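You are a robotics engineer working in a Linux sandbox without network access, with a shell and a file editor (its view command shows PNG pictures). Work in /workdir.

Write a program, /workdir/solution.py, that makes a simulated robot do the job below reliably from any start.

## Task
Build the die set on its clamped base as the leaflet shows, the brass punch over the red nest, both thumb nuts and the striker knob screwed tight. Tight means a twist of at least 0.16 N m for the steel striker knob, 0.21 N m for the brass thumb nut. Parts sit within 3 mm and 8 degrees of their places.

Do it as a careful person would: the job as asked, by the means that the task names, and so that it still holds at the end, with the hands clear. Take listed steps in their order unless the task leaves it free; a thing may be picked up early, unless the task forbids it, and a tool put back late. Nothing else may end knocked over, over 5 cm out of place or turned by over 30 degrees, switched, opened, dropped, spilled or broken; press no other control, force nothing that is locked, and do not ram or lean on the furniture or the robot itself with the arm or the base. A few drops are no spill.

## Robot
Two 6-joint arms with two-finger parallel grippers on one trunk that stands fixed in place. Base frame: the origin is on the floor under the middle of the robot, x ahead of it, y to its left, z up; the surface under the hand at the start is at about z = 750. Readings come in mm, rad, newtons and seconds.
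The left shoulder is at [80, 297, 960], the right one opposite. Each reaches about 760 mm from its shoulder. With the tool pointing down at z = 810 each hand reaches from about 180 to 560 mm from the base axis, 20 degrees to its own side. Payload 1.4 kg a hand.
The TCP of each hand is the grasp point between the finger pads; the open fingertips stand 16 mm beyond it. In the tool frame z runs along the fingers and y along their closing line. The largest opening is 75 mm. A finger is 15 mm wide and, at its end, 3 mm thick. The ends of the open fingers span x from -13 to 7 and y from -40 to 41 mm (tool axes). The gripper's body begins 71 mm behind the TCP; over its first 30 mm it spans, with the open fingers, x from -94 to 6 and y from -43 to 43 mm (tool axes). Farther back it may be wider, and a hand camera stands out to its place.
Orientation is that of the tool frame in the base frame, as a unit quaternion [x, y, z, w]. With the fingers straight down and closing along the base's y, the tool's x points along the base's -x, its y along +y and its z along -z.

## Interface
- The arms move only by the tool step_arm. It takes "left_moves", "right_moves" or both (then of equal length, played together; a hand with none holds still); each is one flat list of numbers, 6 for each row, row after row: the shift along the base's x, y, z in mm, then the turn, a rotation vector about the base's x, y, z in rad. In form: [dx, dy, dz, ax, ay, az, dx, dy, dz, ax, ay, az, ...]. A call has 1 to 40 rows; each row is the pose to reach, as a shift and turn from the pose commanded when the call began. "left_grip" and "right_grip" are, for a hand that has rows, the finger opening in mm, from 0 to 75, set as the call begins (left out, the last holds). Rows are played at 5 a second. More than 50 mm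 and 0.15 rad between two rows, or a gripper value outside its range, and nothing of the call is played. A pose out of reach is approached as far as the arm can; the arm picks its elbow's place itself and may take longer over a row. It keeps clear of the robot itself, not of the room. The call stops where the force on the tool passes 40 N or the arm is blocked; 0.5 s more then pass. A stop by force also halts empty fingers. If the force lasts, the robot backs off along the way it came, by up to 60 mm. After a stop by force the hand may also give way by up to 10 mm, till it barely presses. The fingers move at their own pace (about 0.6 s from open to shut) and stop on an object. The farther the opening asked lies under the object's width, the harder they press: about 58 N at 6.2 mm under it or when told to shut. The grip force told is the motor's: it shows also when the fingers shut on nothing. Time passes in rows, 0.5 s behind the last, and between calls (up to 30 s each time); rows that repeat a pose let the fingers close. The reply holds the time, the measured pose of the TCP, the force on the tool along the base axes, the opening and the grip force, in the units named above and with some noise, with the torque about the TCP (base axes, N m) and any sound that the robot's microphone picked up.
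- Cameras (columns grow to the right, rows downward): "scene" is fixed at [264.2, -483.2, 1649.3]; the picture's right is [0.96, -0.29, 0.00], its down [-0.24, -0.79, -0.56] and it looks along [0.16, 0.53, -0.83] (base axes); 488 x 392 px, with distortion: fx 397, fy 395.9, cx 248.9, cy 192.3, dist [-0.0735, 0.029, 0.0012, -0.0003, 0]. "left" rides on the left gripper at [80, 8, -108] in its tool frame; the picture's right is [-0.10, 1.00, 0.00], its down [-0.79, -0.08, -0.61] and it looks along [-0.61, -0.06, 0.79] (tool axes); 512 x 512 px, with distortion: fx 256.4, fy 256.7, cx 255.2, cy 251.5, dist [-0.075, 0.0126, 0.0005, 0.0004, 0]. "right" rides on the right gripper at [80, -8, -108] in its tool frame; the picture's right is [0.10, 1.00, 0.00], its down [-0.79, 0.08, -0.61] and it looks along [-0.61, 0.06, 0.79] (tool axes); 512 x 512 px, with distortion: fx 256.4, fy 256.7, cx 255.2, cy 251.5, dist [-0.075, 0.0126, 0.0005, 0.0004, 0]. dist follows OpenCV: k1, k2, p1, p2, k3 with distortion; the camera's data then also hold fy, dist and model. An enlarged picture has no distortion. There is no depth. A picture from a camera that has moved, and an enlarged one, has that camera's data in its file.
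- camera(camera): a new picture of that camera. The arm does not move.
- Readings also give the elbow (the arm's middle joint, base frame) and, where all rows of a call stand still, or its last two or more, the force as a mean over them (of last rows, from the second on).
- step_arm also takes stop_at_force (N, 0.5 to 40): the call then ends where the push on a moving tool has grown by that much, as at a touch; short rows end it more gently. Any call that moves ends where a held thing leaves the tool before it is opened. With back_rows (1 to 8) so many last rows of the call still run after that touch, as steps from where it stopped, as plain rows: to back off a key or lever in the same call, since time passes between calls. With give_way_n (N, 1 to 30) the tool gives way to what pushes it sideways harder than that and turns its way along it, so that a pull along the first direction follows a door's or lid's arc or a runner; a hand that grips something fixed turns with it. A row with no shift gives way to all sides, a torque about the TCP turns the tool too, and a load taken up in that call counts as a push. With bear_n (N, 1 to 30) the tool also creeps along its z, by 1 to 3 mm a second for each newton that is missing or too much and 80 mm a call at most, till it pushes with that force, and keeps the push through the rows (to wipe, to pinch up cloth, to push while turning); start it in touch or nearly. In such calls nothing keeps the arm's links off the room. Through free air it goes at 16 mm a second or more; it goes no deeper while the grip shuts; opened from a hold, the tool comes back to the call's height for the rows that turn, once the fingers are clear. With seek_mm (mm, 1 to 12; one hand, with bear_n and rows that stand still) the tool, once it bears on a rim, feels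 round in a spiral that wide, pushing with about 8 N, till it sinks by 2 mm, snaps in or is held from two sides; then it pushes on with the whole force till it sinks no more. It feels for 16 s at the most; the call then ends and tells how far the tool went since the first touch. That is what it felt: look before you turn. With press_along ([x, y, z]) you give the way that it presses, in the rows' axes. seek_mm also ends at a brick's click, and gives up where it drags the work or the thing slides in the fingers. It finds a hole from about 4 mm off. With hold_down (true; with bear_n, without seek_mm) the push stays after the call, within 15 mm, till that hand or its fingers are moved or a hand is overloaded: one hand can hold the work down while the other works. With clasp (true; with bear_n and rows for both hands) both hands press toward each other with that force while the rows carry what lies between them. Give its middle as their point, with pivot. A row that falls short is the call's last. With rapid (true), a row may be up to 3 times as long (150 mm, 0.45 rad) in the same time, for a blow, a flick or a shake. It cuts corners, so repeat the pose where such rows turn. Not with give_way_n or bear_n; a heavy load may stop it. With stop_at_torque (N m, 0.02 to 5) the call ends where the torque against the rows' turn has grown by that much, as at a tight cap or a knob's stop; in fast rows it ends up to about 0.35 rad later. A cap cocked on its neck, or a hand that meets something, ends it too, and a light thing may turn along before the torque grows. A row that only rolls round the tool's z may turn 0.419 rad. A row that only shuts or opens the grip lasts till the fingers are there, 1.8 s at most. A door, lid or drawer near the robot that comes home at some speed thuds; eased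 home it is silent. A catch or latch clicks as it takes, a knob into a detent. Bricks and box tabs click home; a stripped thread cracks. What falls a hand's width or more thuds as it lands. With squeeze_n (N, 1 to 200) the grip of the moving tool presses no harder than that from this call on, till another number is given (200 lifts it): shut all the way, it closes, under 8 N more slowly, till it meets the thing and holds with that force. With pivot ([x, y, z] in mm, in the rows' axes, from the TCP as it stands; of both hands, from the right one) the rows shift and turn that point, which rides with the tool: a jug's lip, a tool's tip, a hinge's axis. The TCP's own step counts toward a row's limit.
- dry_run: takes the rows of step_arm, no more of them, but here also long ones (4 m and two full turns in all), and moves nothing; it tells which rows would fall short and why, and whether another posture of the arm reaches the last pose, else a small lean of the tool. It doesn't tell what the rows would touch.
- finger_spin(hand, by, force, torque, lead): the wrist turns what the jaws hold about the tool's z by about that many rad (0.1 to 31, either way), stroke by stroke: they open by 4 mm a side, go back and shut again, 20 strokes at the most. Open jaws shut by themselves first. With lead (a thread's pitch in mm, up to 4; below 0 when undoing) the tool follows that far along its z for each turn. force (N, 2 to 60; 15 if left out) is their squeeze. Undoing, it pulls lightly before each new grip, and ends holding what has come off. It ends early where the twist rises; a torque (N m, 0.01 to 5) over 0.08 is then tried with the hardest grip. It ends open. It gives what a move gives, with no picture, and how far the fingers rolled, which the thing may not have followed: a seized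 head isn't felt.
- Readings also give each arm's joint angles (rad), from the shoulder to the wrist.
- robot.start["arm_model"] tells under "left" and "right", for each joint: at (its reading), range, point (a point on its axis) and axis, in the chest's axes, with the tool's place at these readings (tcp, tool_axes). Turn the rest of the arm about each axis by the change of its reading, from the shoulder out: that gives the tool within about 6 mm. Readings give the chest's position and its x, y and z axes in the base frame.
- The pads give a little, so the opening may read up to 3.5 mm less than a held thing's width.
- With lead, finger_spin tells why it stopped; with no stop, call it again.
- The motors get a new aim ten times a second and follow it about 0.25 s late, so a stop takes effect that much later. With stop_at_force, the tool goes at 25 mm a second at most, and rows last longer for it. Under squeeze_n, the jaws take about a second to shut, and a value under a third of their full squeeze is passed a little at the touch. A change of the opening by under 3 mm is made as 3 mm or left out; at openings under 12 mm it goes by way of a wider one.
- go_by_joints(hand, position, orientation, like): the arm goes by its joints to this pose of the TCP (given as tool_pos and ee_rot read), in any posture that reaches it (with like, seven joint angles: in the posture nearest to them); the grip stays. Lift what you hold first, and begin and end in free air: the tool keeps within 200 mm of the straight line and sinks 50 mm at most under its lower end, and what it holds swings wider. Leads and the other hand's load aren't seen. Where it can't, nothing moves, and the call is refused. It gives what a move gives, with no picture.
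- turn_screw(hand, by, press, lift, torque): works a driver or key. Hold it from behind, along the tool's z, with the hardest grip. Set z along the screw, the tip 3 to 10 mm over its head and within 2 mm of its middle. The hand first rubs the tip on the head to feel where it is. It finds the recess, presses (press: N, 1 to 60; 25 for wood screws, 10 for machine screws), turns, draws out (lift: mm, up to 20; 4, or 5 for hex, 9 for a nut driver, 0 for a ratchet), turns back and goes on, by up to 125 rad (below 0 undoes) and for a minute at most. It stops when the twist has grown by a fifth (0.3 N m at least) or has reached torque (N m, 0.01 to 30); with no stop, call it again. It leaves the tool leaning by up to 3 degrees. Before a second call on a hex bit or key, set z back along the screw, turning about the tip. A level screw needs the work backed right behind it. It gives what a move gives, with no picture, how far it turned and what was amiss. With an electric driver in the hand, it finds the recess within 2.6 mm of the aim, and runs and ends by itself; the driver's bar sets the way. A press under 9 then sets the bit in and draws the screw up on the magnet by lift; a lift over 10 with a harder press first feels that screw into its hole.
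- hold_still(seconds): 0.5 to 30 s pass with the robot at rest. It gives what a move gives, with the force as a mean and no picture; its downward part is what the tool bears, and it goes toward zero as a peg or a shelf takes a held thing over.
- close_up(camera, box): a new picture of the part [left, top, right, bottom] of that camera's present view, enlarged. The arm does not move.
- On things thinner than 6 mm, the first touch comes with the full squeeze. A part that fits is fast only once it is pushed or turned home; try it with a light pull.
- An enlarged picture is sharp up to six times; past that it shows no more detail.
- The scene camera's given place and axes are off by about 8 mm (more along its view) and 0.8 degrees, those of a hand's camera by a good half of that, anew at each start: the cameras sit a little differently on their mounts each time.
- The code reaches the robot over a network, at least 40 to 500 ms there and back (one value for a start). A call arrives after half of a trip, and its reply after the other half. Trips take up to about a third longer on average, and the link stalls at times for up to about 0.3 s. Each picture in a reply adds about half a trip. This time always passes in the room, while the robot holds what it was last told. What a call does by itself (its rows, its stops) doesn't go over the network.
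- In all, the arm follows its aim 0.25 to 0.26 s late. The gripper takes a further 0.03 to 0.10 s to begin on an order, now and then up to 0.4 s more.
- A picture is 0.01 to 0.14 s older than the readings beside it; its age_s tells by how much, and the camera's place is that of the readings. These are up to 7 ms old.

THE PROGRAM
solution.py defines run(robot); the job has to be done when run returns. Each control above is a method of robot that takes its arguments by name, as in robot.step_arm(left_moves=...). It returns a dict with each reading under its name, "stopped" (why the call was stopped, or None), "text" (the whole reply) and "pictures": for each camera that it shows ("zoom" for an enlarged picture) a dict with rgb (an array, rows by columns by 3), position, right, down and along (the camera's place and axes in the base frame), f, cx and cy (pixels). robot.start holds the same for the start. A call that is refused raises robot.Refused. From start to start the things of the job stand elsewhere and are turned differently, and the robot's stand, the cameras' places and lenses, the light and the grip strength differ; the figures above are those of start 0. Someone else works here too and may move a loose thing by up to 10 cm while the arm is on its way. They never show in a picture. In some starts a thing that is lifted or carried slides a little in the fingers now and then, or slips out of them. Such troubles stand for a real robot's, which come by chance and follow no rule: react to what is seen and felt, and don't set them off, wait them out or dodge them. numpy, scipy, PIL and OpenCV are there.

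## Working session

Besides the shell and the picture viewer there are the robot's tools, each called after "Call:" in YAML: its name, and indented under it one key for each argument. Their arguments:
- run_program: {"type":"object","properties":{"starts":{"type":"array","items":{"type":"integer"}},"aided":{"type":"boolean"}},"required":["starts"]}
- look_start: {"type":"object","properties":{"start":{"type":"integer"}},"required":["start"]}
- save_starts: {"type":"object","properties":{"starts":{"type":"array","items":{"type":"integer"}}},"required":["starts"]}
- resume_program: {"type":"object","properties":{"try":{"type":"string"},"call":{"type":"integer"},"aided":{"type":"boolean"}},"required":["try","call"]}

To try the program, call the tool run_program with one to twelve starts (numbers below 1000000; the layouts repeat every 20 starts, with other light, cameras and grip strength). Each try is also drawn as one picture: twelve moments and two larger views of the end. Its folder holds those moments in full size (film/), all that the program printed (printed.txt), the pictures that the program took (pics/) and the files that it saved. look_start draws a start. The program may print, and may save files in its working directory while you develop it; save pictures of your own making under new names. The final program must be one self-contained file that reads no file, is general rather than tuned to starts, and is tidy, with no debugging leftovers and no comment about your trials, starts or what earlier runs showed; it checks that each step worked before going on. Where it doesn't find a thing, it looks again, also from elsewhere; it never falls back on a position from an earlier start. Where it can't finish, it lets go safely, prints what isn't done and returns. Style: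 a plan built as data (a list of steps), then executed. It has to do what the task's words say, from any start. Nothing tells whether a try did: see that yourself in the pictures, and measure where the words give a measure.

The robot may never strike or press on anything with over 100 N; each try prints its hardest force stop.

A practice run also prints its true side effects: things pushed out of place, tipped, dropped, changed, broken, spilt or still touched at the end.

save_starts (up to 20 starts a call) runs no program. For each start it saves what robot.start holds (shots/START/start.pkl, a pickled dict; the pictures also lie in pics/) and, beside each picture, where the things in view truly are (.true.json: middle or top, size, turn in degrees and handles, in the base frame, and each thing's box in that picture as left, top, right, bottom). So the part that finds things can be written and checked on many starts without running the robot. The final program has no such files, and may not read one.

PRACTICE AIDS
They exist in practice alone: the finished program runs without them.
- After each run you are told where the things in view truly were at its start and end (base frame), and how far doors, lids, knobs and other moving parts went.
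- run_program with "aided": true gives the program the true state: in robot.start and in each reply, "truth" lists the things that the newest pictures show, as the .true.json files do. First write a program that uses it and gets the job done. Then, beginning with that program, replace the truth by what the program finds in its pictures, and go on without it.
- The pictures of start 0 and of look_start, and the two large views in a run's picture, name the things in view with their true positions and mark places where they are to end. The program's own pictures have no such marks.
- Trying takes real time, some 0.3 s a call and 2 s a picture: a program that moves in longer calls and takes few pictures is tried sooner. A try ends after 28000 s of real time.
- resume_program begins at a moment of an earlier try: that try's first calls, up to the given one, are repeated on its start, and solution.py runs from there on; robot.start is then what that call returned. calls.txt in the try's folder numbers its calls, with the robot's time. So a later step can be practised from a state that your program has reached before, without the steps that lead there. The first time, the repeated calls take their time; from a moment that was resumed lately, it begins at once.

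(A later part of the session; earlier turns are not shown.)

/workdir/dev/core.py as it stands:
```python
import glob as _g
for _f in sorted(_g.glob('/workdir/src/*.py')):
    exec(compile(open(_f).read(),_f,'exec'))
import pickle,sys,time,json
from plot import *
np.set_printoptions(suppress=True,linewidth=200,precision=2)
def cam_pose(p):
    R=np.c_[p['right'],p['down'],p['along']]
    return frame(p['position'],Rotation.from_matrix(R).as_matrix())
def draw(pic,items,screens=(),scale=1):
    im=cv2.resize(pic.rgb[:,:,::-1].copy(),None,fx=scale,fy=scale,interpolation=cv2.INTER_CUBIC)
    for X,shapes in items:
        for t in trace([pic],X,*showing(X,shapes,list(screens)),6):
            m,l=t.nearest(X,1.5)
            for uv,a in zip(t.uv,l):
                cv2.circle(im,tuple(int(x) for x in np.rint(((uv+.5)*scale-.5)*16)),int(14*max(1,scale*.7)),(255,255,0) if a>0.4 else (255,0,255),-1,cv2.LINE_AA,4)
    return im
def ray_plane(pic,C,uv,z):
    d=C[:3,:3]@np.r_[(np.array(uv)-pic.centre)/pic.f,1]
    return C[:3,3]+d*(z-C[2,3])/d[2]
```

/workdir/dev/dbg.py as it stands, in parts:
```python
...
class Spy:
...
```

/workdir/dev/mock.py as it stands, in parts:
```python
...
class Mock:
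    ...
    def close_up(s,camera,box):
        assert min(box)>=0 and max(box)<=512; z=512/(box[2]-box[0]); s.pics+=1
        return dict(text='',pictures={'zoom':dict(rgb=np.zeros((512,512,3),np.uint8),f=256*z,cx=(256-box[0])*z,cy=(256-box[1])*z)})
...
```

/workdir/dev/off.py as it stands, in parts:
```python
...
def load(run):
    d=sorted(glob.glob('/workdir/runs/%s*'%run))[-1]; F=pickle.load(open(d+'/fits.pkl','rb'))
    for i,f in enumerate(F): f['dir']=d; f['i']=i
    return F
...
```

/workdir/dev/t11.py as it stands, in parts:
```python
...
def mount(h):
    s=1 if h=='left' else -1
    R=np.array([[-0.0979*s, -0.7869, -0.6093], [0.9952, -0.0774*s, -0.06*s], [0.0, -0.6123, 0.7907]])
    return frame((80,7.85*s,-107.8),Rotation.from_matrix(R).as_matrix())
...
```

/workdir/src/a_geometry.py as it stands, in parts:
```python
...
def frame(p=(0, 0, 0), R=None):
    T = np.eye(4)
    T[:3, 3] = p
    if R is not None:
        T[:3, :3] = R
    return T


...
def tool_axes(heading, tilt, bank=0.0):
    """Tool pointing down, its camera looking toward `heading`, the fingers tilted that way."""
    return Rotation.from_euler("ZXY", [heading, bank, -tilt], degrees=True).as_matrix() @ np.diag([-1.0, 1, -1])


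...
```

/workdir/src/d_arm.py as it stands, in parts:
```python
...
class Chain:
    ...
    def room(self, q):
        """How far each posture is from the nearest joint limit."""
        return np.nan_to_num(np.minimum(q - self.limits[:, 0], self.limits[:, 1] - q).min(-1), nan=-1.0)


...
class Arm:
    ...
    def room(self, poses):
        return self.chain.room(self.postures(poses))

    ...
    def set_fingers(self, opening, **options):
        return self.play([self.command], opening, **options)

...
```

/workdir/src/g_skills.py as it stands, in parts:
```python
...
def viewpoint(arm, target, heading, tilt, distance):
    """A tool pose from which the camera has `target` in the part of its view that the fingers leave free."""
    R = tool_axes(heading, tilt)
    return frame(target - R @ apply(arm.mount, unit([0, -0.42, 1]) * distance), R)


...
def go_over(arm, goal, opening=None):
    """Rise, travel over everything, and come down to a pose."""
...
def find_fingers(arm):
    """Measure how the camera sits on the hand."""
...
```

```bash
cd /workdir && cat src/e_scene.py src/g_skills.py
```

```text
# ---------------------------------------------------------------- what is where

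OFFSET_DOUBT = np.radians([0.8, 1.0, 1.2, 2.5, 2.5, 2.5])
OFFSET_DRIFT, LOAD_DRIFT = 0.004, 0.008  # rad that an offset changes by over a long move, and for each kg
VIEW_SHIFT, VIEW_TURN = 0.4, 0.12  # mm and degrees that a single view is good for
GOOD_SHARE, GOOD_COUNT = 0.45, 14


class Scene:
    """The things' poses and the arms' joint offsets, estimated together by a Kalman filter."""

    def __init__(self, arms, things):
        self.arms, self.things = arms, {thing.name: thing for thing in things}
        self.slots = {item: slice(6 * i, 6 * i + 6) for i, item in enumerate(arms + things)}
        self.spread = np.zeros((6 * len(self.slots),) * 2)
        self.last_view = {arm: (arm.q, 0.0) for arm in arms}
        for arm in arms:
            self.spread[self.slots[arm], self.slots[arm]] = np.diag(OFFSET_DOUBT ** 2)

    def __getitem__(self, name):
        return self.things[name]

    def standing(self, but=()):
        return [t for t in self.things.values() if t.pose is not None and t not in but]

    def riders(self, thing):
        """All that a thing carries."""
        return [each for t in self.standing() if t.on is thing for each in [t] + self.riders(t)]

    def laden(self, thing):
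        """A thing's shapes together with those of its riders."""
        return thing.shapes + [Placed(inv(thing.pose) @ t.pose, t.shapes) for t in self.riders(thing)]

    def put(self, thing, pose, shift, angle, on=None):
        """Believe a thing to be at a pose, within a doubt along its own axes; `on` is what carries it."""
        slot = self.slots[thing]
        self.spread[slot], self.spread[:, slot], thing.pose, thing.on = 0, 0, pose, on
        if on is not None:
            link = carry(inv(pose) @ on.pose)
            self.spread[slot] = link @ self.spread[self.slots[on]]
            self.spread[:, slot] = self.spread[:, self.slots[on]] @ link.T
        self.loosen(thing, shift, angle)

    def loosen(self, thing, shift, angle):
        """Allow that a thing has moved a little, and its riders with it."""
        doubt = np.zeros((len(self.spread), 6))
        for t in [thing] + self.riders(thing):
            doubt[self.slots[t]] = modes(inv(t.pose) @ thing.pose, shift, angle)
        self.spread += doubt @ doubt.T

    def drift(self, arm):
        """The joint offsets change with posture and load."""
        (q, mass), now = self.last_view[arm], 0.0 if arm.held is None else arm.held.mass
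        change = np.hypot(OFFSET_DRIFT * min(norm(arm.q - q), 1.0) ** 0.75, LOAD_DRIFT * (now - mass))
        self.spread[self.slots[arm], self.slots[arm]] += change ** 2 * np.eye(6)
        self.last_view[arm] = arm.q, now

    def screens(self, arm, thing):
        """All that can hide a thing from an arm's camera."""
        view, tool = inv(arm.camera()), inv(arm.mount)
        screens = [(tool, hand_shapes(round(arm.width)), 0.6)]
        if arm.held is not None and arm.held is not thing:
            screens.append((tool @ arm.grip, arm.held.shapes, 0.6))
        return screens + [(view @ t.pose, t.shapes, -0.6) for t in self.standing(but=[thing] + self.riders(thing))]

    def sight(self, arm, thing, pictures):
        """Fit a thing to pictures and learn from it; False if they don't show it where it should be."""
        self.drift(arm)
        (T,), (J,) = arm.chain.forward(arm.q + arm.offsets)
        view = inv(T @ arm.mount)
        X = view @ thing.pose
        H = np.zeros((6, len(self.spread)))
        H[:, self.slots[thing]] = carry(X)
        H[:, self.slots[arm]] = -carry(view @ frame(T[:3, 3])) @ J
        loose = modes(inv(arm.mount), VIEW_SHIFT, VIEW_TURN)
        S = H @ self.spread @ H.T + loose @ loose.T
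        found = fit(pictures, X, self.laden(thing), np.linalg.cholesky(S), self.screens(arm, thing))
        if found.share < GOOD_SHARE or found.count < GOOD_COUNT:
            return False
        gain = self.spread @ H.T @ np.linalg.inv(S)
        change = gain @ twist_of(found.pose @ inv(X))
        self.spread -= gain @ (S - found.doubt @ found.doubt.T) @ gain.T
        for each in self.arms:
            each.offsets = each.offsets + change[self.slots[each]]
        for each in self.standing():
            each.pose = each.pose @ screws(change[self.slots[each]])[0]
        return True

    def look(self, arm, thing):
        return self.sight(arm, thing, [self.picture(arm, thing)])

    def picture(self, arm, thing, *points):
        """An enlarged picture of a thing with its riders, and of further points."""
        corners = [apply(arm.tool() @ arm.grip if t is arm.held else t.pose, t.corners) for t in [thing] + self.riders(thing)]
        return arm.picture(apply(inv(arm.camera()), np.vstack(corners + list(points))))

    def clearance(self, poses, opening, but=()):
        """For each tool pose, how far the hand stays from all that stands about, up to 12 mm."""
        points = np.vstack([apply(t.pose, t.skin) for t in self.standing(but)])
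        solids = [shape.solids[0] for shape in hand_shapes(round(opening)) + CAMERA_SHAPES]
        corners, out = np.vstack([solid.corners for solid in solids[2:]]), []
        for T in poses:
            P = apply(inv(T), points[norm(points - T[:3, 3], axis=1) < 200])
            P = P[P[:, 2] < FINGER_TIP + 12]
            least = min(12.0, apply(T, corners)[:, 2].min() - TABLE)
            for i, solid in enumerate(solids):
                near = P[(np.abs(P - solid.middle) < np.ptp(solid.corners, axis=0) / 2 + 12).all(1)]
                if len(near):
                    least = min(least, solid.distance(near).min() + (6.0 if i < 2 else 0.0))
            out.append(least)
        return np.array(out)
# ---------------------------------------------------------------- moving about, picking and placing

SAFE = TABLE + STUD_TIP + 14  # the hand travels above this height
HOVER = TABLE + 80  # and above this one it is clear of all loose things


def grip_pose(part, heading, tilt, bank=0.0):
    """The tool's pose in a part's frame: the fingers' lowest corner comes down to the part's `hold`."""
    R, t = tool_axes(heading, tilt, bank), np.radians(tilt)
    rise = (FINGER_TIP - PAD[2]) * np.cos(t) + (FINGER_BACK - PAD[0]) * np.sin(t)
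    return frame(UP * (part.hold + rise) - R @ PAD, R)


def viewpoint(arm, target, heading, tilt, distance):
    """A tool pose from which the camera has `target` in the part of its view that the fingers leave free."""
    R = tool_axes(heading, tilt)
    return frame(target - R @ apply(arm.mount, unit([0, -0.42, 1]) * distance), R)


def lowest(arm, poses):
    points = [shape.solids[0].corners for shape in hand_shapes(75) + CAMERA_SHAPES]
    if arm.held is not None:
        points.append(apply(arm.grip, arm.held.corners))
    return min(apply(T, np.vstack(points))[:, 2].min() for T in poses)


def raised(arm, pose, height):
    """The pose lifted till the hand is above a height, and drawn toward the shoulder if reach calls for it."""
    pose = shifted(pose, UP * max(0.0, height - lowest(arm, [pose])))
    back = unit((arm.chain.points[0] - pose[:3, 3]) * (1, 1, 0))
    options = np.array([shifted(pose, back * d) for d in range(0, 160, 8)])
    return options[np.argmax(arm.room(options) > 0.06)]


def go_over(arm, goal, opening=None):
    """Rise, travel over everything, and come down to a pose."""
    for extra in (0, 15, 30, 60):
        start, end = raised(arm, arm.tool(), SAFE + extra), raised(arm, goal, SAFE + extra)
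        if lowest(arm, arm.chain.forward(np.linspace(*arm.chain.inverse([start, end]), 12))[0]) > SAFE - 4:
            break
    if gap(start, arm.tool())[0] > 3:
        arm.slide(start, 120)
    arm.travel(arm.postures(end)[0], 0.7 if arm.held else 1.0, opening=opening)
    if gap(end, goal)[0] > 1:
        arm.slide(goal, 90)


def find_fingers(arm):
    """Measure how the camera sits on the hand."""
    shapes = finger_outline(arm.width)
    picture = arm.picture(apply(inv(arm.mount), shapes[0].points), margin=25)
    found = fit([picture], inv(arm.mount), shapes, modes(inv(arm.mount), 4.0, 0.15))
    if found.share > 0.6:
        arm.mount = inv(found.pose)


def ease(arm, scene, poses, lift, opening, but):
    """How well each tool pose suits: reachable, also when lifted, and clear of things."""
    poses = np.array(poses)
    room = np.minimum(arm.room(poses), arm.room([shifted(T, UP * lift) for T in poses]))
    score, within = np.full(len(poses), -np.inf), room > 0.07
    clear = scene.clearance(poses[within], opening, but)
    score[within] = np.minimum(clear, 7) + 3 * np.minimum(clear - 1, 0) + 14 * np.minimum(room[within], 0.3)
    return score


def see_held(scene, arm, pictures):
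    """Measure how the part lies in the fingers: it can slide between the pads, and turn a little."""
    part, tool = arm.held, inv(arm.mount)
    for shift, angle in ((2.0, 1.0), (6.0, 8.0)):
        doubt = modes(tool @ frame(PAD), (shift, 0.3, shift), (0.3, angle, 0.3))
        found = fit(pictures, tool @ arm.grip, part.shapes, doubt, scene.screens(arm, part))
        if found.share > GOOD_SHARE:
            arm.grip = arm.mount @ found.pose
            return True
    return False
```

```bash
cd /workdir && cat dev/e4.py dev/e5.py dev/e6.py dev/e7.py
```

```text
import dbg
from dbg import log
from core import *
from t15 import build
from e2 import from_truth
def note(*a): log(*a)
def true(name):
    return [(t['centre'],t['yaw'],t['tilt']) for t in dbg.TRUTH.get('now',[]) if name in t['name']]
def survey(S,arm,base):
    s=1 if arm.side=='left' else -1
    for h,t,d in ((-35,15,270),(-85,35,260),(15,35,260)):
        go_over(arm,viewpoint(arm,apply(base.pose,(0,0,50)),h*s,t,d)); S.look(arm,base)
        log('offsets',np.degrees(arm.offsets),'base',base.pose[:3,3],yaw_of(base.pose))
def park(arm): go_over(arm,frame((300,350 if arm.side=='left' else -350,1000),tool_axes(0,20)))
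def choose(S,arm,part,seat,lift,tilts=range(15,56,5),yaws=None):
    best=[]; hs=np.arange(-180,180,10) if part.is_round else np.array([0,180])
    for tilt in tilts:
        G=[grip_pose(part,h,tilt) for h in hs]
        a=ease(arm,S,[part.pose@g for g in G],45,part.width+14,[part])
        b=ease(arm,S,[seat@g for g in G],lift,part.width+6,[part])
        i,j=a.argmax(),b.argmax()
        best.append((a[i]+b[j]-0.04*abs(tilt-22),tilt,hs[i],hs[j]-hs[i],a[i],b[j]))
    r=max(best); log('choose',part.name,np.array(r)); return grip_pose(part,r[2],r[1]),r[3]
def pick(S,arm,part,G):
    go_over(arm,raised(arm,part.pose@G,HOVER),opening=part.width+14)
    if part.on: S.loosen(part.on,(1,1,0),(0,0,.7)); S.look(arm,part.on)
    S.look(arm,part)
    arm.slide(shifted(part.pose@G,UP*(part.height-part.hold+4))); S.look(arm,part)
    arm.slide(part.pose@G,25,free=False)
    log('at part',(inv(part.pose@G)@arm.tool())[:3,3],'F',arm.force)
    arm.set_fingers(0,squeeze_n=45); log('closed',arm.width,'F',arm.force)
    arm.grip=inv(arm.tool())@part.pose; arm.grip[1,3]=0; arm.held=part; part.pose=part.on=None
    log('grip',(arm.grip@G)[:3,3],np.degrees(turn_of((arm.grip@G)[:3,:3])))
    arm.slide(shifted(arm.tool(),UP*36),25,free=False); log('lifted',arm.width,'F',arm.force)
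    see_held(S,arm,[S.picture(arm,part)])
    log('grip',(arm.grip@G)[:3,3],np.degrees(turn_of((arm.grip@G)[:3,:3])))
class Way:
    def __init__(s,S,arm,onto,seat): s.S,s.arm,s.onto,s.seat=S,arm,onto,seat
    def goal(s,up,d=(0,0)): return s.onto.pose@frame((d[0],d[1],up))@s.seat@inv(s.arm.grip)
    def rel(s):
        X=inv(s.onto.pose)@s.arm.tool()@s.arm.grip; return X[:3,3]-s.seat[:3,3],np.degrees(turn_of(X[:3,:3]@s.seat[:3,:3].T))
    def up(s): return s.rel()[0][2]
    def look(s,gate):
        S,arm=s.S,s.arm
        pics=[S.picture(arm,s.onto)]
        if arm.held.is_round: pics.append(S.picture(arm,arm.held,apply(s.onto.pose@s.seat,(0,0,max(0,gate-12)))))
        else: pics=[S.picture(arm,s.onto,apply(arm.tool()@arm.grip,arm.held.corners))]
        see_held(S,arm,pics); S.sight(arm,s.onto,pics); log('rel',*s.rel(),'F',arm.force,'w',arm.width)
    def down(s,up,d=(0,0),speed=25):
        s.arm.slide(s.goal(up,d),speed,free=False); log('down',up,*s.rel(),'F',s.arm.force)
        return s.up()-up
def place(S,arm,onto,seat,gates,release=True):
    part=arm.held; w=Way(S,arm,onto,seat); g=gates[0]
    go_over(arm,w.goal(g+14,(0,0 if part.is_round else -45))); w.look(g)
    if not part.is_round: arm.slide(w.goal(g+8),50)
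    for g in gates:
        for k in range(8):
            d=(0,0) if k<2 else 1.3*np.array([np.cos(2.4*k),np.sin(2.4*k)])
            arm.slide(w.goal(g+3.5),30,free=g==gates[0]); w.look(g)
            w.down(g-1,d)
            if w.down(g-4,d)<2.4: break
            if not release: break
        else: raise Trouble('stuck')
    if not release: return w
    w.down(2.5); w.down(-1)
    if arm.force[2]<8: w.down(-3)
    w.look(0)
    arm.set_fingers(part.width+8); log('opened',arm.width,arm.force)
    S.put(part,onto.pose@frame(seat[:3,3]),(.5,.5,2),(1,1,0 if part.is_round else .5),onto); arm.held=None
    arm.slide(shifted(arm.tool(),UP*30),30,free=False)
    S.look(arm,onto); S.look(arm,part); X=inv(onto.pose)@part.pose; log('placed',part.name,X[:3,3]-seat[:3,3],np.degrees(turn_of(X[:3,:3])),true(part.name))
def do(S,arm,name,onto,x,z,gates,**k):
    part,onto=S[name],S[onto]; G,yaw=choose(S,arm,part,onto.pose@frame((x,0,z)),gates[0]+16)
    pick(S,arm,part,G); return place(S,arm,onto,flat(x,0,z,yaw),gates,**k)
def setup(robot):
    s0=pickle.load(open('/workdir/shots/0/start.pkl','rb')); robot.start={**s0,**robot.start}
    arms=[Arm(robot,'left'),Arm(robot,'right')]; T=build()
    for n,t in T.items(): t.name=n
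    return Scene(arms,list(T.values())),T
def run(robot):
    robot=dbg.Spy(robot); dbg.BASECALL[0]=234
    try:
        S,T=setup(robot); L,R=S.arms; base=T['base']
        tr=[t for f in ('scene','left','right') for t in json.load(open(f'/workdir/shots/0/pics/000_{f}.true.json'))['things']]
        from_truth(S,T,list({(t['name'],tuple(t['centre'])):t for t in tr}.values()))
        S.put(T['block'],flat(614.5,47,750,-85),(1,1,.3),(.1,.1,1))
        S.put(base,flat(484,10,750,-90),(2,2,.3),(.1,.1,1))
        for n in ('brass punch','black punch','knob'): S.put(T[n],T[n].pose,(1,1,.3),(.3,.3,0),T['block'])
        for n in ('nut 1','nut 2'): S.put(T[n],T[n].pose,(1,1,.3),(.3,.3,0),T['board'])
        for n,x,z in [('red nest',-23,10),('blue nest',23,10),('spring 1',-64,18),('spring 2',64,18),('bush 1',-64,78),('bush 2',64,78)]: S.put(T[n],base.pose@frame((x,0,z)),.5,.3,base)
        L.set_fingers(75); L.set_fingers(75); find_fingers(L); find_fingers(R)
        survey(S,L,base); park(L); survey(S,R,base)
        do(S,R,'silver','base',0,86,(48,22)); dbg.keep(S,'silver')
        do(S,R,'brass punch','silver',-23,-16,(28,)); park(R)
        do(S,L,'black punch','silver',23,-16,(28,)); park(L); dbg.keep(S,'punches')
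        do(S,R,'green','base',0,108,(26,8)); park(R); dbg.keep(S,'green')
        w=do(S,L,'nut 1','base',-64,118,(16,),release=False); w.look(16); log(true('nut')); dbg.keep(S,'nuton',w.seat)
    finally: dbg.save()
from e4 import *
def heading(arm): x=-arm.tool()[:3,0]+arm.tool()[:3,2]; return np.degrees(np.arctan2(x[1],x[0]))
def span(S,arm,part,axis,poses0):
    a=np.arange(-200,201,5.); ok=np.ones(len(a),bool)
    for T in poses0:
        P=np.array([about(axis,UP*np.radians(x))@T for x in a]); ok&=arm.room(P)>0.06
    ok[ok]=S.clearance(P[ok],part.width+10,[part])>2
    i=j=40
    while i>0 and ok[i-1]: i-=1
    while j<80 and ok[j+1]: j+=1
    return a[i],a[j]
def swing_to(arm,T0,axis,a0,a1,dz0,dz1,rate=8,**k):
    n=max(2,int(np.ceil(abs(a1-a0)/rate))); s=np.linspace(0,1,n+1)[1:]
    return arm.follow(arm.postures([shifted(about(axis,UP*np.radians(a0+(a1-a0)*x))@T0,UP*(dz0+(dz1-dz0)*x)) for x in s]),**k)
def run(robot):
    robot=dbg.Spy(robot)
    try:
        S,T=setup(robot); L,R=S.arms; base=T['base']; seat=dbg.restore(S,'/workdir/runs/011_start0/state_nuton.pkl')
        rep=sum([pickle.load(open(f'/workdir/runs/{r}_start0/rep.pkl','rb')) for r in ('009','011')],[])
        for a in S.arms:
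            class R0: start=pickle.load(open('/workdir/shots/0/start.pkl','rb'))
            c=Arm(R0,a.side).tool()
            for n,k,_ in rep:
                if a.side+'_moves' in k: r=np.array(k[a.side+'_moves'][-6:]); c=frame(c[:3,3]+r[:3],turn(r[3:])@c[:3,:3])
            a.command=c
        arm=L; nut=arm.held; w=Way(S,arm,base,seat); axis=apply(base.pose,seat[:3,3])
        arm.slide(w.goal(21),25,free=False)
        lo,hi=span(S,arm,nut,axis,[w.goal(21),w.goal(0)]); log('span',lo,hi,heading(arm))
        swing_to(arm,w.goal(21),axis,0,hi,0,0); w.seat=seat@flat(0,0,0,hi); w.look(16); axis=apply(base.pose,seat[:3,3])
        for up in (18,15,13,11,9,7):
            if w.down(up)>4.5 or arm.force[2]>10: break
        w.look(16); log(true('nut')); dbg.keep(S,'nuton',w.seat)
        T0=w.goal(w.up()-1.5); A=np.linspace(0,lo-hi,7)
        for a0,a1 in zip(A,A[1:]):
            swing_to(arm,T0,axis,a0,a1,a0/360*1.25,a1/360*1.25,free=False); log('turn',a1,*w.rel(),'F',arm.force,'M',arm.moment)
        w.look(16); log(true('nut')); w.seat=w.seat@flat(0,0,0,lo-hi); u=w.up()
        for d in (0,2,4,0): w.down(u+d)
        dbg.keep(S,'turned',w.seat)
    finally: dbg.save()
from e5 import *
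def run(robot):
    robot=dbg.Spy(robot)
    try:
        S,T=setup(robot); L,R=S.arms; base=T['base']; seat=dbg.restore(S,'/workdir/runs/013_start0/state_turned.pkl')
        arm=L; nut=arm.held; w=Way(S,arm,base,seat); u=w.up()
        G=grip_pose(nut,heading(arm)-yaw_of(base.pose),20)
        arm.set_fingers(nut.width+10); arm.held=None
        S.put(nut,base.pose@frame((-64,0,118+u)),(.1,.1,1.5),(.2,.2,0),base)
        for k in range(30):
            axis=nut.pose[:3,3]; T0=nut.pose@G
            swing_to(arm,T0,axis,0,165,0,0,opening=nut.width+10)
            S.loosen(nut,(0,0,.7),0); p=[S.picture(arm,base)]; S.sight(arm,base,p); S.look(arm,nut)
            u=(inv(base.pose)@nut.pose)[2,3]-118; log('stroke',k,'up',u,true('nut')[0])
            if u<2.5: dbg.keep(S,'s%d'%k,G)
            axis=nut.pose[:3,3]; T0=nut.pose@G
            arm.set_fingers(0,squeeze_n=25); log('closed',arm.width,arm.force,arm.moment)
            A=np.linspace(165,0,2 if u>2 else 9); M=[]
            for a0,a1 in zip(A,A[1:]):
                swing_to(arm,T0,axis,a0,a1,0,0,free=False); M.append((arm.moment[2],arm.force[2]))
                if arm.moment[2]>0.45: break
            log('M,F',np.array(M).T)
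            if arm.moment[2]>0.45: break
            arm.set_fingers(nut.width+10)
        arm.set_fingers(nut.width+10); arm.slide(shifted(arm.tool(),UP*30),30,free=False); S.look(arm,nut); log(true('nut'))
        dbg.keep(S,'tight1')
    finally: dbg.save()
from e5 import *
def run(robot):
    robot=dbg.Spy(robot)
    try:
        S,T=setup(robot); L,R=S.arms; base=T['base']; G=dbg.restore(S,'/workdir/runs/015_start0/state_s12.pkl')
        arm=L; nut=S['nut 1']; axis=nut.pose[:3,3]; T0=nut.pose@G
        def state(tag):
            robot.close_up(camera='left',box=[200,200,300,300]); r=robot.hold_still(seconds=.5)
            log(tag,'hand',yaw_of(arm.tool()),'M',arm.moment,np.array(r['left_moment']),'F',arm.force,'w',arm.width,true('nut')[0])
        arm.set_fingers(0,squeeze_n=200); state('closed')
        swing_to(arm,T0,axis,165,0,0,0,free=False,stop_at_torque=0.25); state('stop')
        a=165+wrap(yaw_of(arm.tool())-yaw_of(about(axis,UP*np.radians(165))@T0))
        for k in range(16):
            swing_to(arm,T0,axis,a,a-4,0,0,free=False); a-=4; state('step')
        arm.set_fingers(40); state('open')
    finally: dbg.save()
```

```bash
cd /workdir && cat dev/core.py dev/dbg.py dev/mock.py dev/t15.py dev/show.py dev/lg.sh; sed -n 1,30p dev/e2.py; cat shots/0/pics/000_scene.true.json | head -c 1500
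```

```text
import glob as _g
for _f in sorted(_g.glob('/workdir/src/*.py')):
    exec(compile(open(_f).read(),_f,'exec'))
import pickle,sys,time,json
from plot import *
np.set_printoptions(suppress=True,linewidth=200,precision=2)
def cam_pose(p):
    R=np.c_[p['right'],p['down'],p['along']]
    return frame(p['position'],Rotation.from_matrix(R).as_matrix())
def draw(pic,items,screens=(),scale=1):
    im=cv2.resize(pic.rgb[:,:,::-1].copy(),None,fx=scale,fy=scale,interpolation=cv2.INTER_CUBIC)
    for X,shapes in items:
        for t in trace([pic],X,*showing(X,shapes,list(screens)),6):
            m,l=t.nearest(X,1.5)
            for uv,a in zip(t.uv,l):
                cv2.circle(im,tuple(int(x) for x in np.rint(((uv+.5)*scale-.5)*16)),int(14*max(1,scale*.7)),(255,255,0) if a>0.4 else (255,0,255),-1,cv2.LINE_AA,4)
    return im
def ray_plane(pic,C,uv,z):
    d=C[:3,:3]@np.r_[(np.array(uv)-pic.centre)/pic.f,1]
    return C[:3,3]+d*(z-C[2,3])/d[2]
"""development hooks: log every fit, keep the pictures"""
import core,pickle,os,cv2,numpy as np,sys,inspect
from core import *
LOGF=None; FITS=[]; ROBOT=[None]; NOW=[0]; TRUTH={}; REP=[]
def log(*a):
    global LOGF
    if LOGF is None: LOGF=open('log.txt','w')
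    print('%4d %6.1f'%(len(REP),NOW[0]),*[np.round(x,2).tolist() if isinstance(x,np.ndarray) else round(x,2) if isinstance(x,float) else x for x in a],file=LOGF,flush=True)
class Spy:
    def __init__(s,r): s._r=r; s.start=r.start; s.Refused=r.Refused; s._note(r.start)
    def _note(s,rep):
        NOW[0]=rep.get('t',NOW[0])
        if rep.get('truth'): TRUTH['now']=rep['truth']
    def __getattr__(s,n):
        f=getattr(s._r,n)
        def g(**k):
            rep=f(**k); s._note(rep)
            REP.append((n,k,{a:b for a,b in rep.items() if a!='pictures'}))
            extra=[l for l in rep['text'].split('\n') if not l.startswith(('t:','left','right','chest'))]
            if n!='close_up' and (rep.get('stopped') or extra): log('   !!',n,rep.get('stopped'),extra)
            return rep
        return g
_fit=core.fit
def fit_spy(pictures,X,shapes,doubt,screens=()):
    f=_fit(pictures,X,shapes,doubt,screens)
    L=sys._getframe(1).f_locals; th=L.get('thing') or L.get('part'); name=th.name if th else 'fingers'
    d=inv(X)@f.pose; k=len(FITS)
    log('   fit#%d'%k,name,'share',float(f.share),'n',int(f.count),'moved',d[:3,3],np.degrees(turn_of(d[:3,:3])).round(1),'f',[int(p.f) for p in pictures])
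    os.makedirs('fits',exist_ok=True)
    arm=L.get('arm')
    FITS.append(dict(name=name,X0=X,X=f.pose,doubt0=doubt,doubt=f.doubt,share=f.share,call=len(REP),side=arm.side,q=arm.q.copy(),offsets=arm.offsets.copy(),mount=arm.mount.copy(),width=arm.width,held=arm.held.name if arm.held else None,grip=arm.grip,pics=[p.key for p in pictures],by=sys._getframe(1).f_code.co_name))
    for i,p in enumerate(pictures): cv2.imwrite('fits/%03d_%d.jpg'%(k,i),draw(p,[(f.pose,shapes)],screens))
    pickle.dump(list(screens),open('fits/%03d.scr'%k,'wb')) if 0 else None
    return f
core.fit=fit_spy
_P=core.Picture.__init__; NP=[0]
def pinit(s,data):
    _P(s,data); os.makedirs('raw',exist_ok=True); k=NP[0]; NP[0]+=1
    cv2.imwrite('raw/%03d.png'%k,data['rgb'][:,:,::-1]); s.key=(k,s.f,*s.centre)
core.Picture.__init__=pinit
def save():
    pickle.dump(FITS,open('fits.pkl','wb')); pickle.dump(REP,open('rep.pkl','wb'))
def keep(S,tag,extra=None):
    st=dict(arms={a.side:dict({k:getattr(a,k) for k in ('offsets','band','way','command','unsure','mount','grip','q','width','force','moment')},held=a.held.name if a.held else None,chain=a.chain.__dict__) for a in S.arms},
            poses={t.name:(t.pose,t.on and t.on.name) for t in S.things.values()},spread=S.spread,calls=BASECALL[0]+len(REP),extra=extra)
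    pickle.dump(st,open('state_%s.pkl'%tag.replace(' ','_'),'wb')); log('STATE',tag,'call',st['calls'])
BASECALL=[0]
def restore(S,fn):
    st=pickle.load(open(fn,'rb')); T=S.things
    for a in S.arms:
        d=dict(st['arms'][a.side]); h=d.pop('held'); a.chain.__dict__.update(d.pop('chain')); a.__dict__.update(d); a.held=T.get(h)
    for n,(p,on) in st['poses'].items(): T[n].pose=p; T[n].on=T.get(on)
    S.last_view={a:(a.q,a.held.mass if a.held else 0) for a in S.arms}
    S.spread=st['spread']; BASECALL[0]=st['calls']; return st['extra']
"""smoke test: ideal arms, blind fits"""
import sys,os,importlib,json,glob
os.makedirs('/workdir/tmp/mock',exist_ok=True); os.chdir('/workdir/tmp/mock'); sys.path.insert(0,'/workdir/dev')
import core
from core import *
core.fit=lambda pictures,X,shapes,doubt,screens=(): Fit(X,doubt@np.eye(6)*.5,.7,99)
class Mock:
    class Refused(Exception): pass
    def __init__(s,n):
        s.start=pickle.load(open(f'/workdir/shots/{n}/start.pkl','rb')); tr={}
        for f in glob.glob(f'/workdir/shots/{n}/pics/*.true.json'):
            for t in json.load(open(f))['things']: tr[t['name'],tuple(t['centre'])]=t
        s.start['truth']=list(tr.values()); s.r={k:v for k,v in s.start.items() if k!='pictures'}; s.r['text']=''
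        s.a={h:Arm(s,h) for h in ('left','right')}; s.T={h:a.tool() for h,a in s.a.items()}; s.pics=0; s.calls=0
    def step_arm(s,**k):
        s.calls+=1
        for h in s.a:
            if h+'_moves' not in k: continue
            rows=np.array(k[h+'_moves']).reshape(-1,6); assert len(rows)<=40 and np.isfinite(rows).all(); T0=prev=s.T[h]
            for r in rows:
                T=frame(T0[:3,3]+r[:3],turn(r[3:])@T0[:3,:3]); d,a=gap(T,prev); m=3 if k.get('rapid') else 1; assert d<=50*m and a<=8.59*m,(d,a); prev=T
            s.T[h]=T; q=s.a[h].chain.inverse(T)[0]; s.r['t']+=len(rows)*.2+.7
            s.r.update({h+'_tool_pos':T[:3,3].tolist(),h+'_ee_rot':Rotation.from_matrix(T[:3,:3]).as_quat().tolist(),h+'_joint angles':np.insert(q,2,0).tolist()})
            if h+'_grip' in k: s.r[h+'_width']=k[h+'_grip'] if k[h+'_grip']>0 else s.r[h+'_width']-(14 if k.get('squeeze_n')==45 else 8)
        return dict(s.r)
    def hold_still(s,seconds): s.r['t']+=seconds; return dict(s.r)
    def close_up(s,camera,box):
        assert min(box)>=0 and max(box)<=512; z=512/(box[2]-box[0]); s.pics+=1
        return dict(text='',pictures={'zoom':dict(rgb=np.zeros((512,512,3),np.uint8),f=256*z,cx=(256-box[0])*z,cy=(256-box[1])*z)})
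if __name__=='__main__':
    m=importlib.import_module(sys.argv[1])
    for n in sys.argv[2:]:
        r=Mock(int(n)); t=time.time(); m.run(r); print(n,'sim s',int(r.r['t']),'calls',r.calls,'pics',r.pics,'cpu',int(time.time()-t))
from core import *
def build():
    T={'base':make_base(),'board':make_board(),'block':make_block(),'rest':make_rest()}
    for n in ('red nest','blue nest'): T[n]=make_nest(n)
    for i in '12': T['spring '+i]=make_spring('spring '+i); T['bush '+i]=make_bush('bush '+i); T['nut '+i]=make_nut('nut '+i)
    for n in ('brass punch','black punch'): T[n]=make_punch(n)
    T['knob']=make_knob('knob')
    T['silver']=make_plate('silver',40,12,[(-64,9.33),(64,9.33),(-23,6.34),(23,6.34)])
    T['green']=make_plate('green',34,10,[(-64,5.43),(64,5.43),(0,4.29)])
    return T
def grip_of(part,tilt,bank=0):
    R=tool_axes(0,tilt,bank); t=np.radians(tilt)
    return frame(UP*(part.hold+(FINGER_TIP-PAD[2])*np.cos(t)+(FINGER_BACK-PAD[0])*np.sin(t))-R@PAD,R)
if __name__=='__main__':
    s=pickle.load(open('../shots/0/start.pkl','rb'))
    class R: start=s
    arms=[Arm(R,'left'),Arm(R,'right')]; T=build(); S=Scene(arms,list(T.values()))
    B=flat(481,12,750,-90); T['base'].pose=B
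    seq=[('red nest',-23,13,25),('blue nest',23,13,25),('spring 1',-64,18,126),('spring 2',64,18,126),('bush 1',-64,78,66),('bush 2',64,78,66),('silver',0,86,58),('brass punch',-23,70,38),('black punch',23,70,38),('green',0,108,36),('nut 1',-64,118,26),('nut 2',64,118,26),('knob',0,110,18)]
    hs=np.arange(-120,121,15)
    for n,x,z,lift in seq:
        p=T[n]; W=B@frame((x,0,z)); print(n); t0=time.time()
        for arm in (arms if n in('silver','green','brass punch','black punch','nut 2','knob') else arms[:1]):
          for tilt in (10,20,30,40,50):
            H=hs if p.is_round else np.array([-90,90])
            P=np.array([frame(W[:3,3])@flat(0,0,0,h)@grip_of(p,tilt) for h in H])
            room=np.minimum(arm.room(P),arm.room([shifted(a,UP*lift) for a in P])); ok=room>0.08
            c=np.full(len(H),np.nan); c[ok]=S.clearance(P[ok],p.width+8)
            if (c>-3).any(): print('  ',arm.side[0],tilt,' '.join('%d:%.0f'%(h,a) for h,a in zip(H,c) if a>-3))
        p.pose=W
    print(time.time()-t0)
from plot import *
import sys,glob
run=sorted(glob.glob('/workdir/runs/%s*'%sys.argv[1]))[-1]
size=int(sys.argv[2]); fs=[]
for k in sys.argv[3:]:
    fs+=[f'{run}/raw/{int(k[1:]):03d}.png'] if k[0]=='r' else sorted(glob.glob(f'{run}/fits/{int(k.split("_")[0]):03d}_{k.split("_")[1] if "_" in k else "*"}.jpg'))
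montage([cv2.imread(f)[::-1,::-1].copy() for f in fs],'/workdir/tmp/m.png',min(len(fs),1600//size),size)
#!/bin/bash
# lg.sh run [grep args]
d=$(ls -d /workdir/runs/$1* | tail -1); shift
awk '{$2="";print}' $d/log.txt | sed 's/, /,/g; s/  */ /g' | { if [ $# -gt 0 ]; then grep "$@"; else cat; fi; } | cut -c1-220
import dbg
from dbg import log
from core import *
from t15 import build
NAMES={'red nest':'red nest','blue nest':'blue nest','yellow die spring':'spring','bronze bush':'bush','brass thumb nut':'nut','brass punch':'brass punch','black punch':'black punch','steel striker knob':'knob','silver punch plate':'silver','green backing plate':'green','plate rest':'rest','wooden peg board':'board','punch block':'block'}
def from_truth(S,T,truth):
    used=set()
    for t in truth:
        n=NAMES.get(t['name'])
        if n is None: continue
        if n not in T: n=n+' 1' if n+' 1' not in used else n+' 2'
        used.add(n)
        S.put(T[n],flat(t['centre'][0],t['centre'][1],t['foot_top_z'][0],t['yaw']),(1,1,.7),(.2,.2,0 if T[n].is_round else 1))
def look(S,arm,*things):
    p=S.picture(arm,*things); return [S.sight(arm,t,[p]) for t in things]
def survey(S,arm,base):
    s=1 if arm.side=='left' else -1
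    for h,t,d in ((-35,15,270),(-85,35,260),(15,35,260)):
        go_over(arm,viewpoint(arm,apply(base.pose,(0,0,50)),h*s,t,d)); look(S,arm,base)
        log('offsets',np.degrees(arm.offsets),'base',base.pose[:3,3],yaw_of(base.pose))
def choose(S,arm,part,target,lift,tilts=range(15,56,5)):
    best=[]; hs=np.arange(-130,131,10)
    for tilt in tilts:
        a=ease(arm,S,[frame(part.pose[:3,3])@grip_pose(part,h,tilt) for h in hs],45,part.width+14,[part])-0.01*np.abs(hs)
        b=ease(arm,S,[frame(target[:3,3])@grip_pose(part,h,tilt) for h in hs],lift,part.width+6,[part])-0.01*np.abs(hs+30)
        best.append((a.max()+b.max()-0.04*abs(tilt-22),tilt,hs[a.argmax()],hs[b.argmax()],a.max(),b.max()))
    r=max(best); log('choose',part.name,np.array(r)); return r[1:4]
def pick(S,arm,part,tilt,h,fixture):
    G=grip_pose(part,0,tilt)
    def goal(seen,up): return seen@flat(0,0,up,h-yaw_of(seen))@G
{"time_s": 0.0, "things": [{"name": "silver punch plate", "centre": [475.0, -261.0, 772.0], "size": [164.0, 40.0, 12.0], "yaw": -61.0, "tilt": 0, "foot_top_z": [766.0, 778.0], "box": [274, 296, 339, 347]}, {"name": "green backing plate", "centre": [550.0, -220.0, 771.0], "size": [164.0, 34.0, 10.0], "yaw": -61.0, "tilt": 0, "foot_top_z": [766.0, 776.0], "box": [344, 296, 365, 317]}, {"name": "red nest", "centre": [406.0, 131.0, 771.0], "size": [32.0, 32.0, 24.0], "yaw": -64.0, "tilt": 0, "foot_top_z": [759.0, 783.0], "box": [222, 178, 234, 192]}, {"name": "yellow die spring", "centre": [469.0, 287.0, 789.0], "size": [22.0, 22.0, 60.0], "yaw": -64.0, "tilt": 0, "foot_top_z": [759.0, 819.0], "box": [229, 125, 238, 144]}, {"name": "bronze bush", "centre": [517.0, 181.0, 774.0], "size": [24.0, 24.0, 30.0], "yaw": -64.0, "tilt": 0, "foot_top_z": [759.0, 789.0], "box": [257, 156, 265, 168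]}, {"name": "brass punch", "centre": [619.0, -8.0, 775.0], "size": [19.0, 19.0, 38.0], "yaw": -85.0, "tilt": 0, "foot_top_z": [756.0, 794.0], "box": [319, 198, 326, 206]}, {"name": "blue nest", "centre": [358.0, 232.0, 771.0], "size": [32.0, 32.0, 24.0], "yaw": -64.0, "tilt": 0, "foot_top_z": [759.0, 783.0], "box": [196, 155, 208, 169]}, {"name": "yellow die spring", "centre": [494.0, 235.0, 789.0], "size": [22.0, 22.0, 60.0], "yaw": -64.0, "tilt": 0, "foot_top_z": [759.0, 819.0], "box": [244, 136, 251, 155]}, {"name": "bronze bush", "centre": [463.0, 156.0, 774.0], "size": [24.0, 24.0, 30.0], "ya
```

View /workdir/start0/pics/000_scene.png

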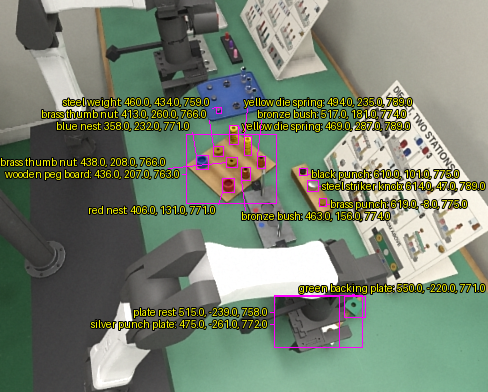

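```bash
cd /workdir && cat > dev/e8.py <<'EOF'
import dbg
from dbg import log
from core import *
def outlook(arm,target):
    d=np.array(target[:2])-arm.chain.points[0][:2]; az=np.degrees(np.arctan2(d[1],d[0]))
    P=np.array([viewpoint(arm,np.array(target,float),az,t,330) for t in range(5,50,5)])
    ok=arm.room(P)>0.08
    return P[np.argmax(ok)]
def park(arm): go_over(arm,frame((300,350 if arm.side=='left' else -350,1000),tool_axes(0,20)))
def run(robot):
    robot=dbg.Spy(robot); out=[]
    arms=[Arm(robot,'left'),Arm(robot,'right')]
    try:
        for arm in arms: arm.set_fingers(75); park(arm)
        for arm in arms:
            s=1 if arm.side=='left' else -1
            for k,t in enumerate([(450,230*s,750),(470,20*s,750),(610,60*s,750)]):
                go_over(arm,outlook(arm,t))
                if k==0: find_fingers(arm)
                r=robot.close_up(camera=arm.side,box=[0,0,512,512]); z=r['pictures']['zoom']
                out.append(dict(side=arm.side,k=k,pic={a:z[a] for a in ('rgb','f','cx','cy')},q=arm.q.copy(),mount=arm.mount.copy(),width=arm.width,truth=r.get('truth')))
            park(arm)
    finally:
        pickle.dump(dict(start={k:v for k,v in robot.start.items() if k!='pictures'},views=out),open('views.pkl','wb'))
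EOF
python3 dev/mock.py e8 0 7 && cat > solution.py <<'EOF'
import sys
sys.path.insert(0,'/workdir/dev')
from e8 import run
EOF
python3 - <<'EOF'
import pickle
for n in range(20):
    s=pickle.load(open(f'/workdir/shots/{n}/start.pkl','rb')); print(n,s['left_tool_pos'],s['right_tool_pos'],s['chest position'])
EOF
```

```text
0 sim s 29 calls 13 pics 8 cpu 0
7 sim s 29 calls 13 pics 8 cpu 0
0 [303.1, 253.4, 1026.8] [399.6, -301.5, 884.8] [0.2, 0.1, 959.9]
1 [211.9, 506.8, 1025.3] [400.0, -299.6, 884.2] [0.0, 0.0, 959.9]
2 [314.1, 242.7, 1026.8] [400.1, -302.0, 884.6] [0.1, -0.0, 959.9]
3 [297.2, 259.9, 1026.5] [400.3, -301.5, 884.5] [0.0, 0.1, 959.9]
4 [310.6, 248.1, 1026.3] [400.1, -301.6, 884.6] [-0.1, -0.1, 959.8]
5 [304.3, 251.2, 1026.7] [400.0, -301.6, 884.7] [0.0, 0.1, 960.1]
6 [275.1, 190.4, 1026.9] [400.4, -302.2, 884.8] [0.0, -0.2, 959.9]
7 [218.8, 501.6, 1025.6] [400.3, -301.6, 884.5] [-0.1, 0.1, 959.9]
8 [318.2, 240.0, 1026.4] [400.4, -301.8, 884.5] [-0.1, -0.1, 960.2]
9 [316.3, 237.7, 1026.9] [261.7, -82.3, 1026.6] [0.0, -0.1, 960.1]
10 [317.1, 238.2, 1026.9] [261.7, -77.3, 1026.7] [-0.0, 0.0, 960.1]
11 [313.4, 240.8, 1026.7] [399.9, -301.3, 884.4] [0.2, 0.1, 959.9]
12 [217.1, 502.8, 1026.2] [400.0, -302.0, 884.5] [-0.0, -0.1, 959.9]
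13 [314.7, 241.6, 1026.6] [400.0, -302.4, 884.5] [0.1, -0.1, 960.1]
14 [317.4, 237.9, 1026.8] [264.6, -74.3, 1025.9] [-0.1, 0.0, 960.2]
15 [303.2, 144.7, 1026.8] [267.0, -449.7, 1024.8] [0.1, -0.0, 960.0]
16 [224.7, 495.9, 1024.8] [399.8, -301.7, 884.8] [-0.1, 0.2, 960.1]
17 [216.1, 502.9, 1026.1] [400.0, -301.8, 884.5] [-0.0, -0.1, 960.1]
18 [303.7, 252.7, 1026.9] [400.3, -301.6, 884.7] [0.0, 0.1, 959.9]
19 [319.7, 232.7, 1026.9] [400.3, -301.2, 884.4] [-0.0, -0.0, 960.0]
```

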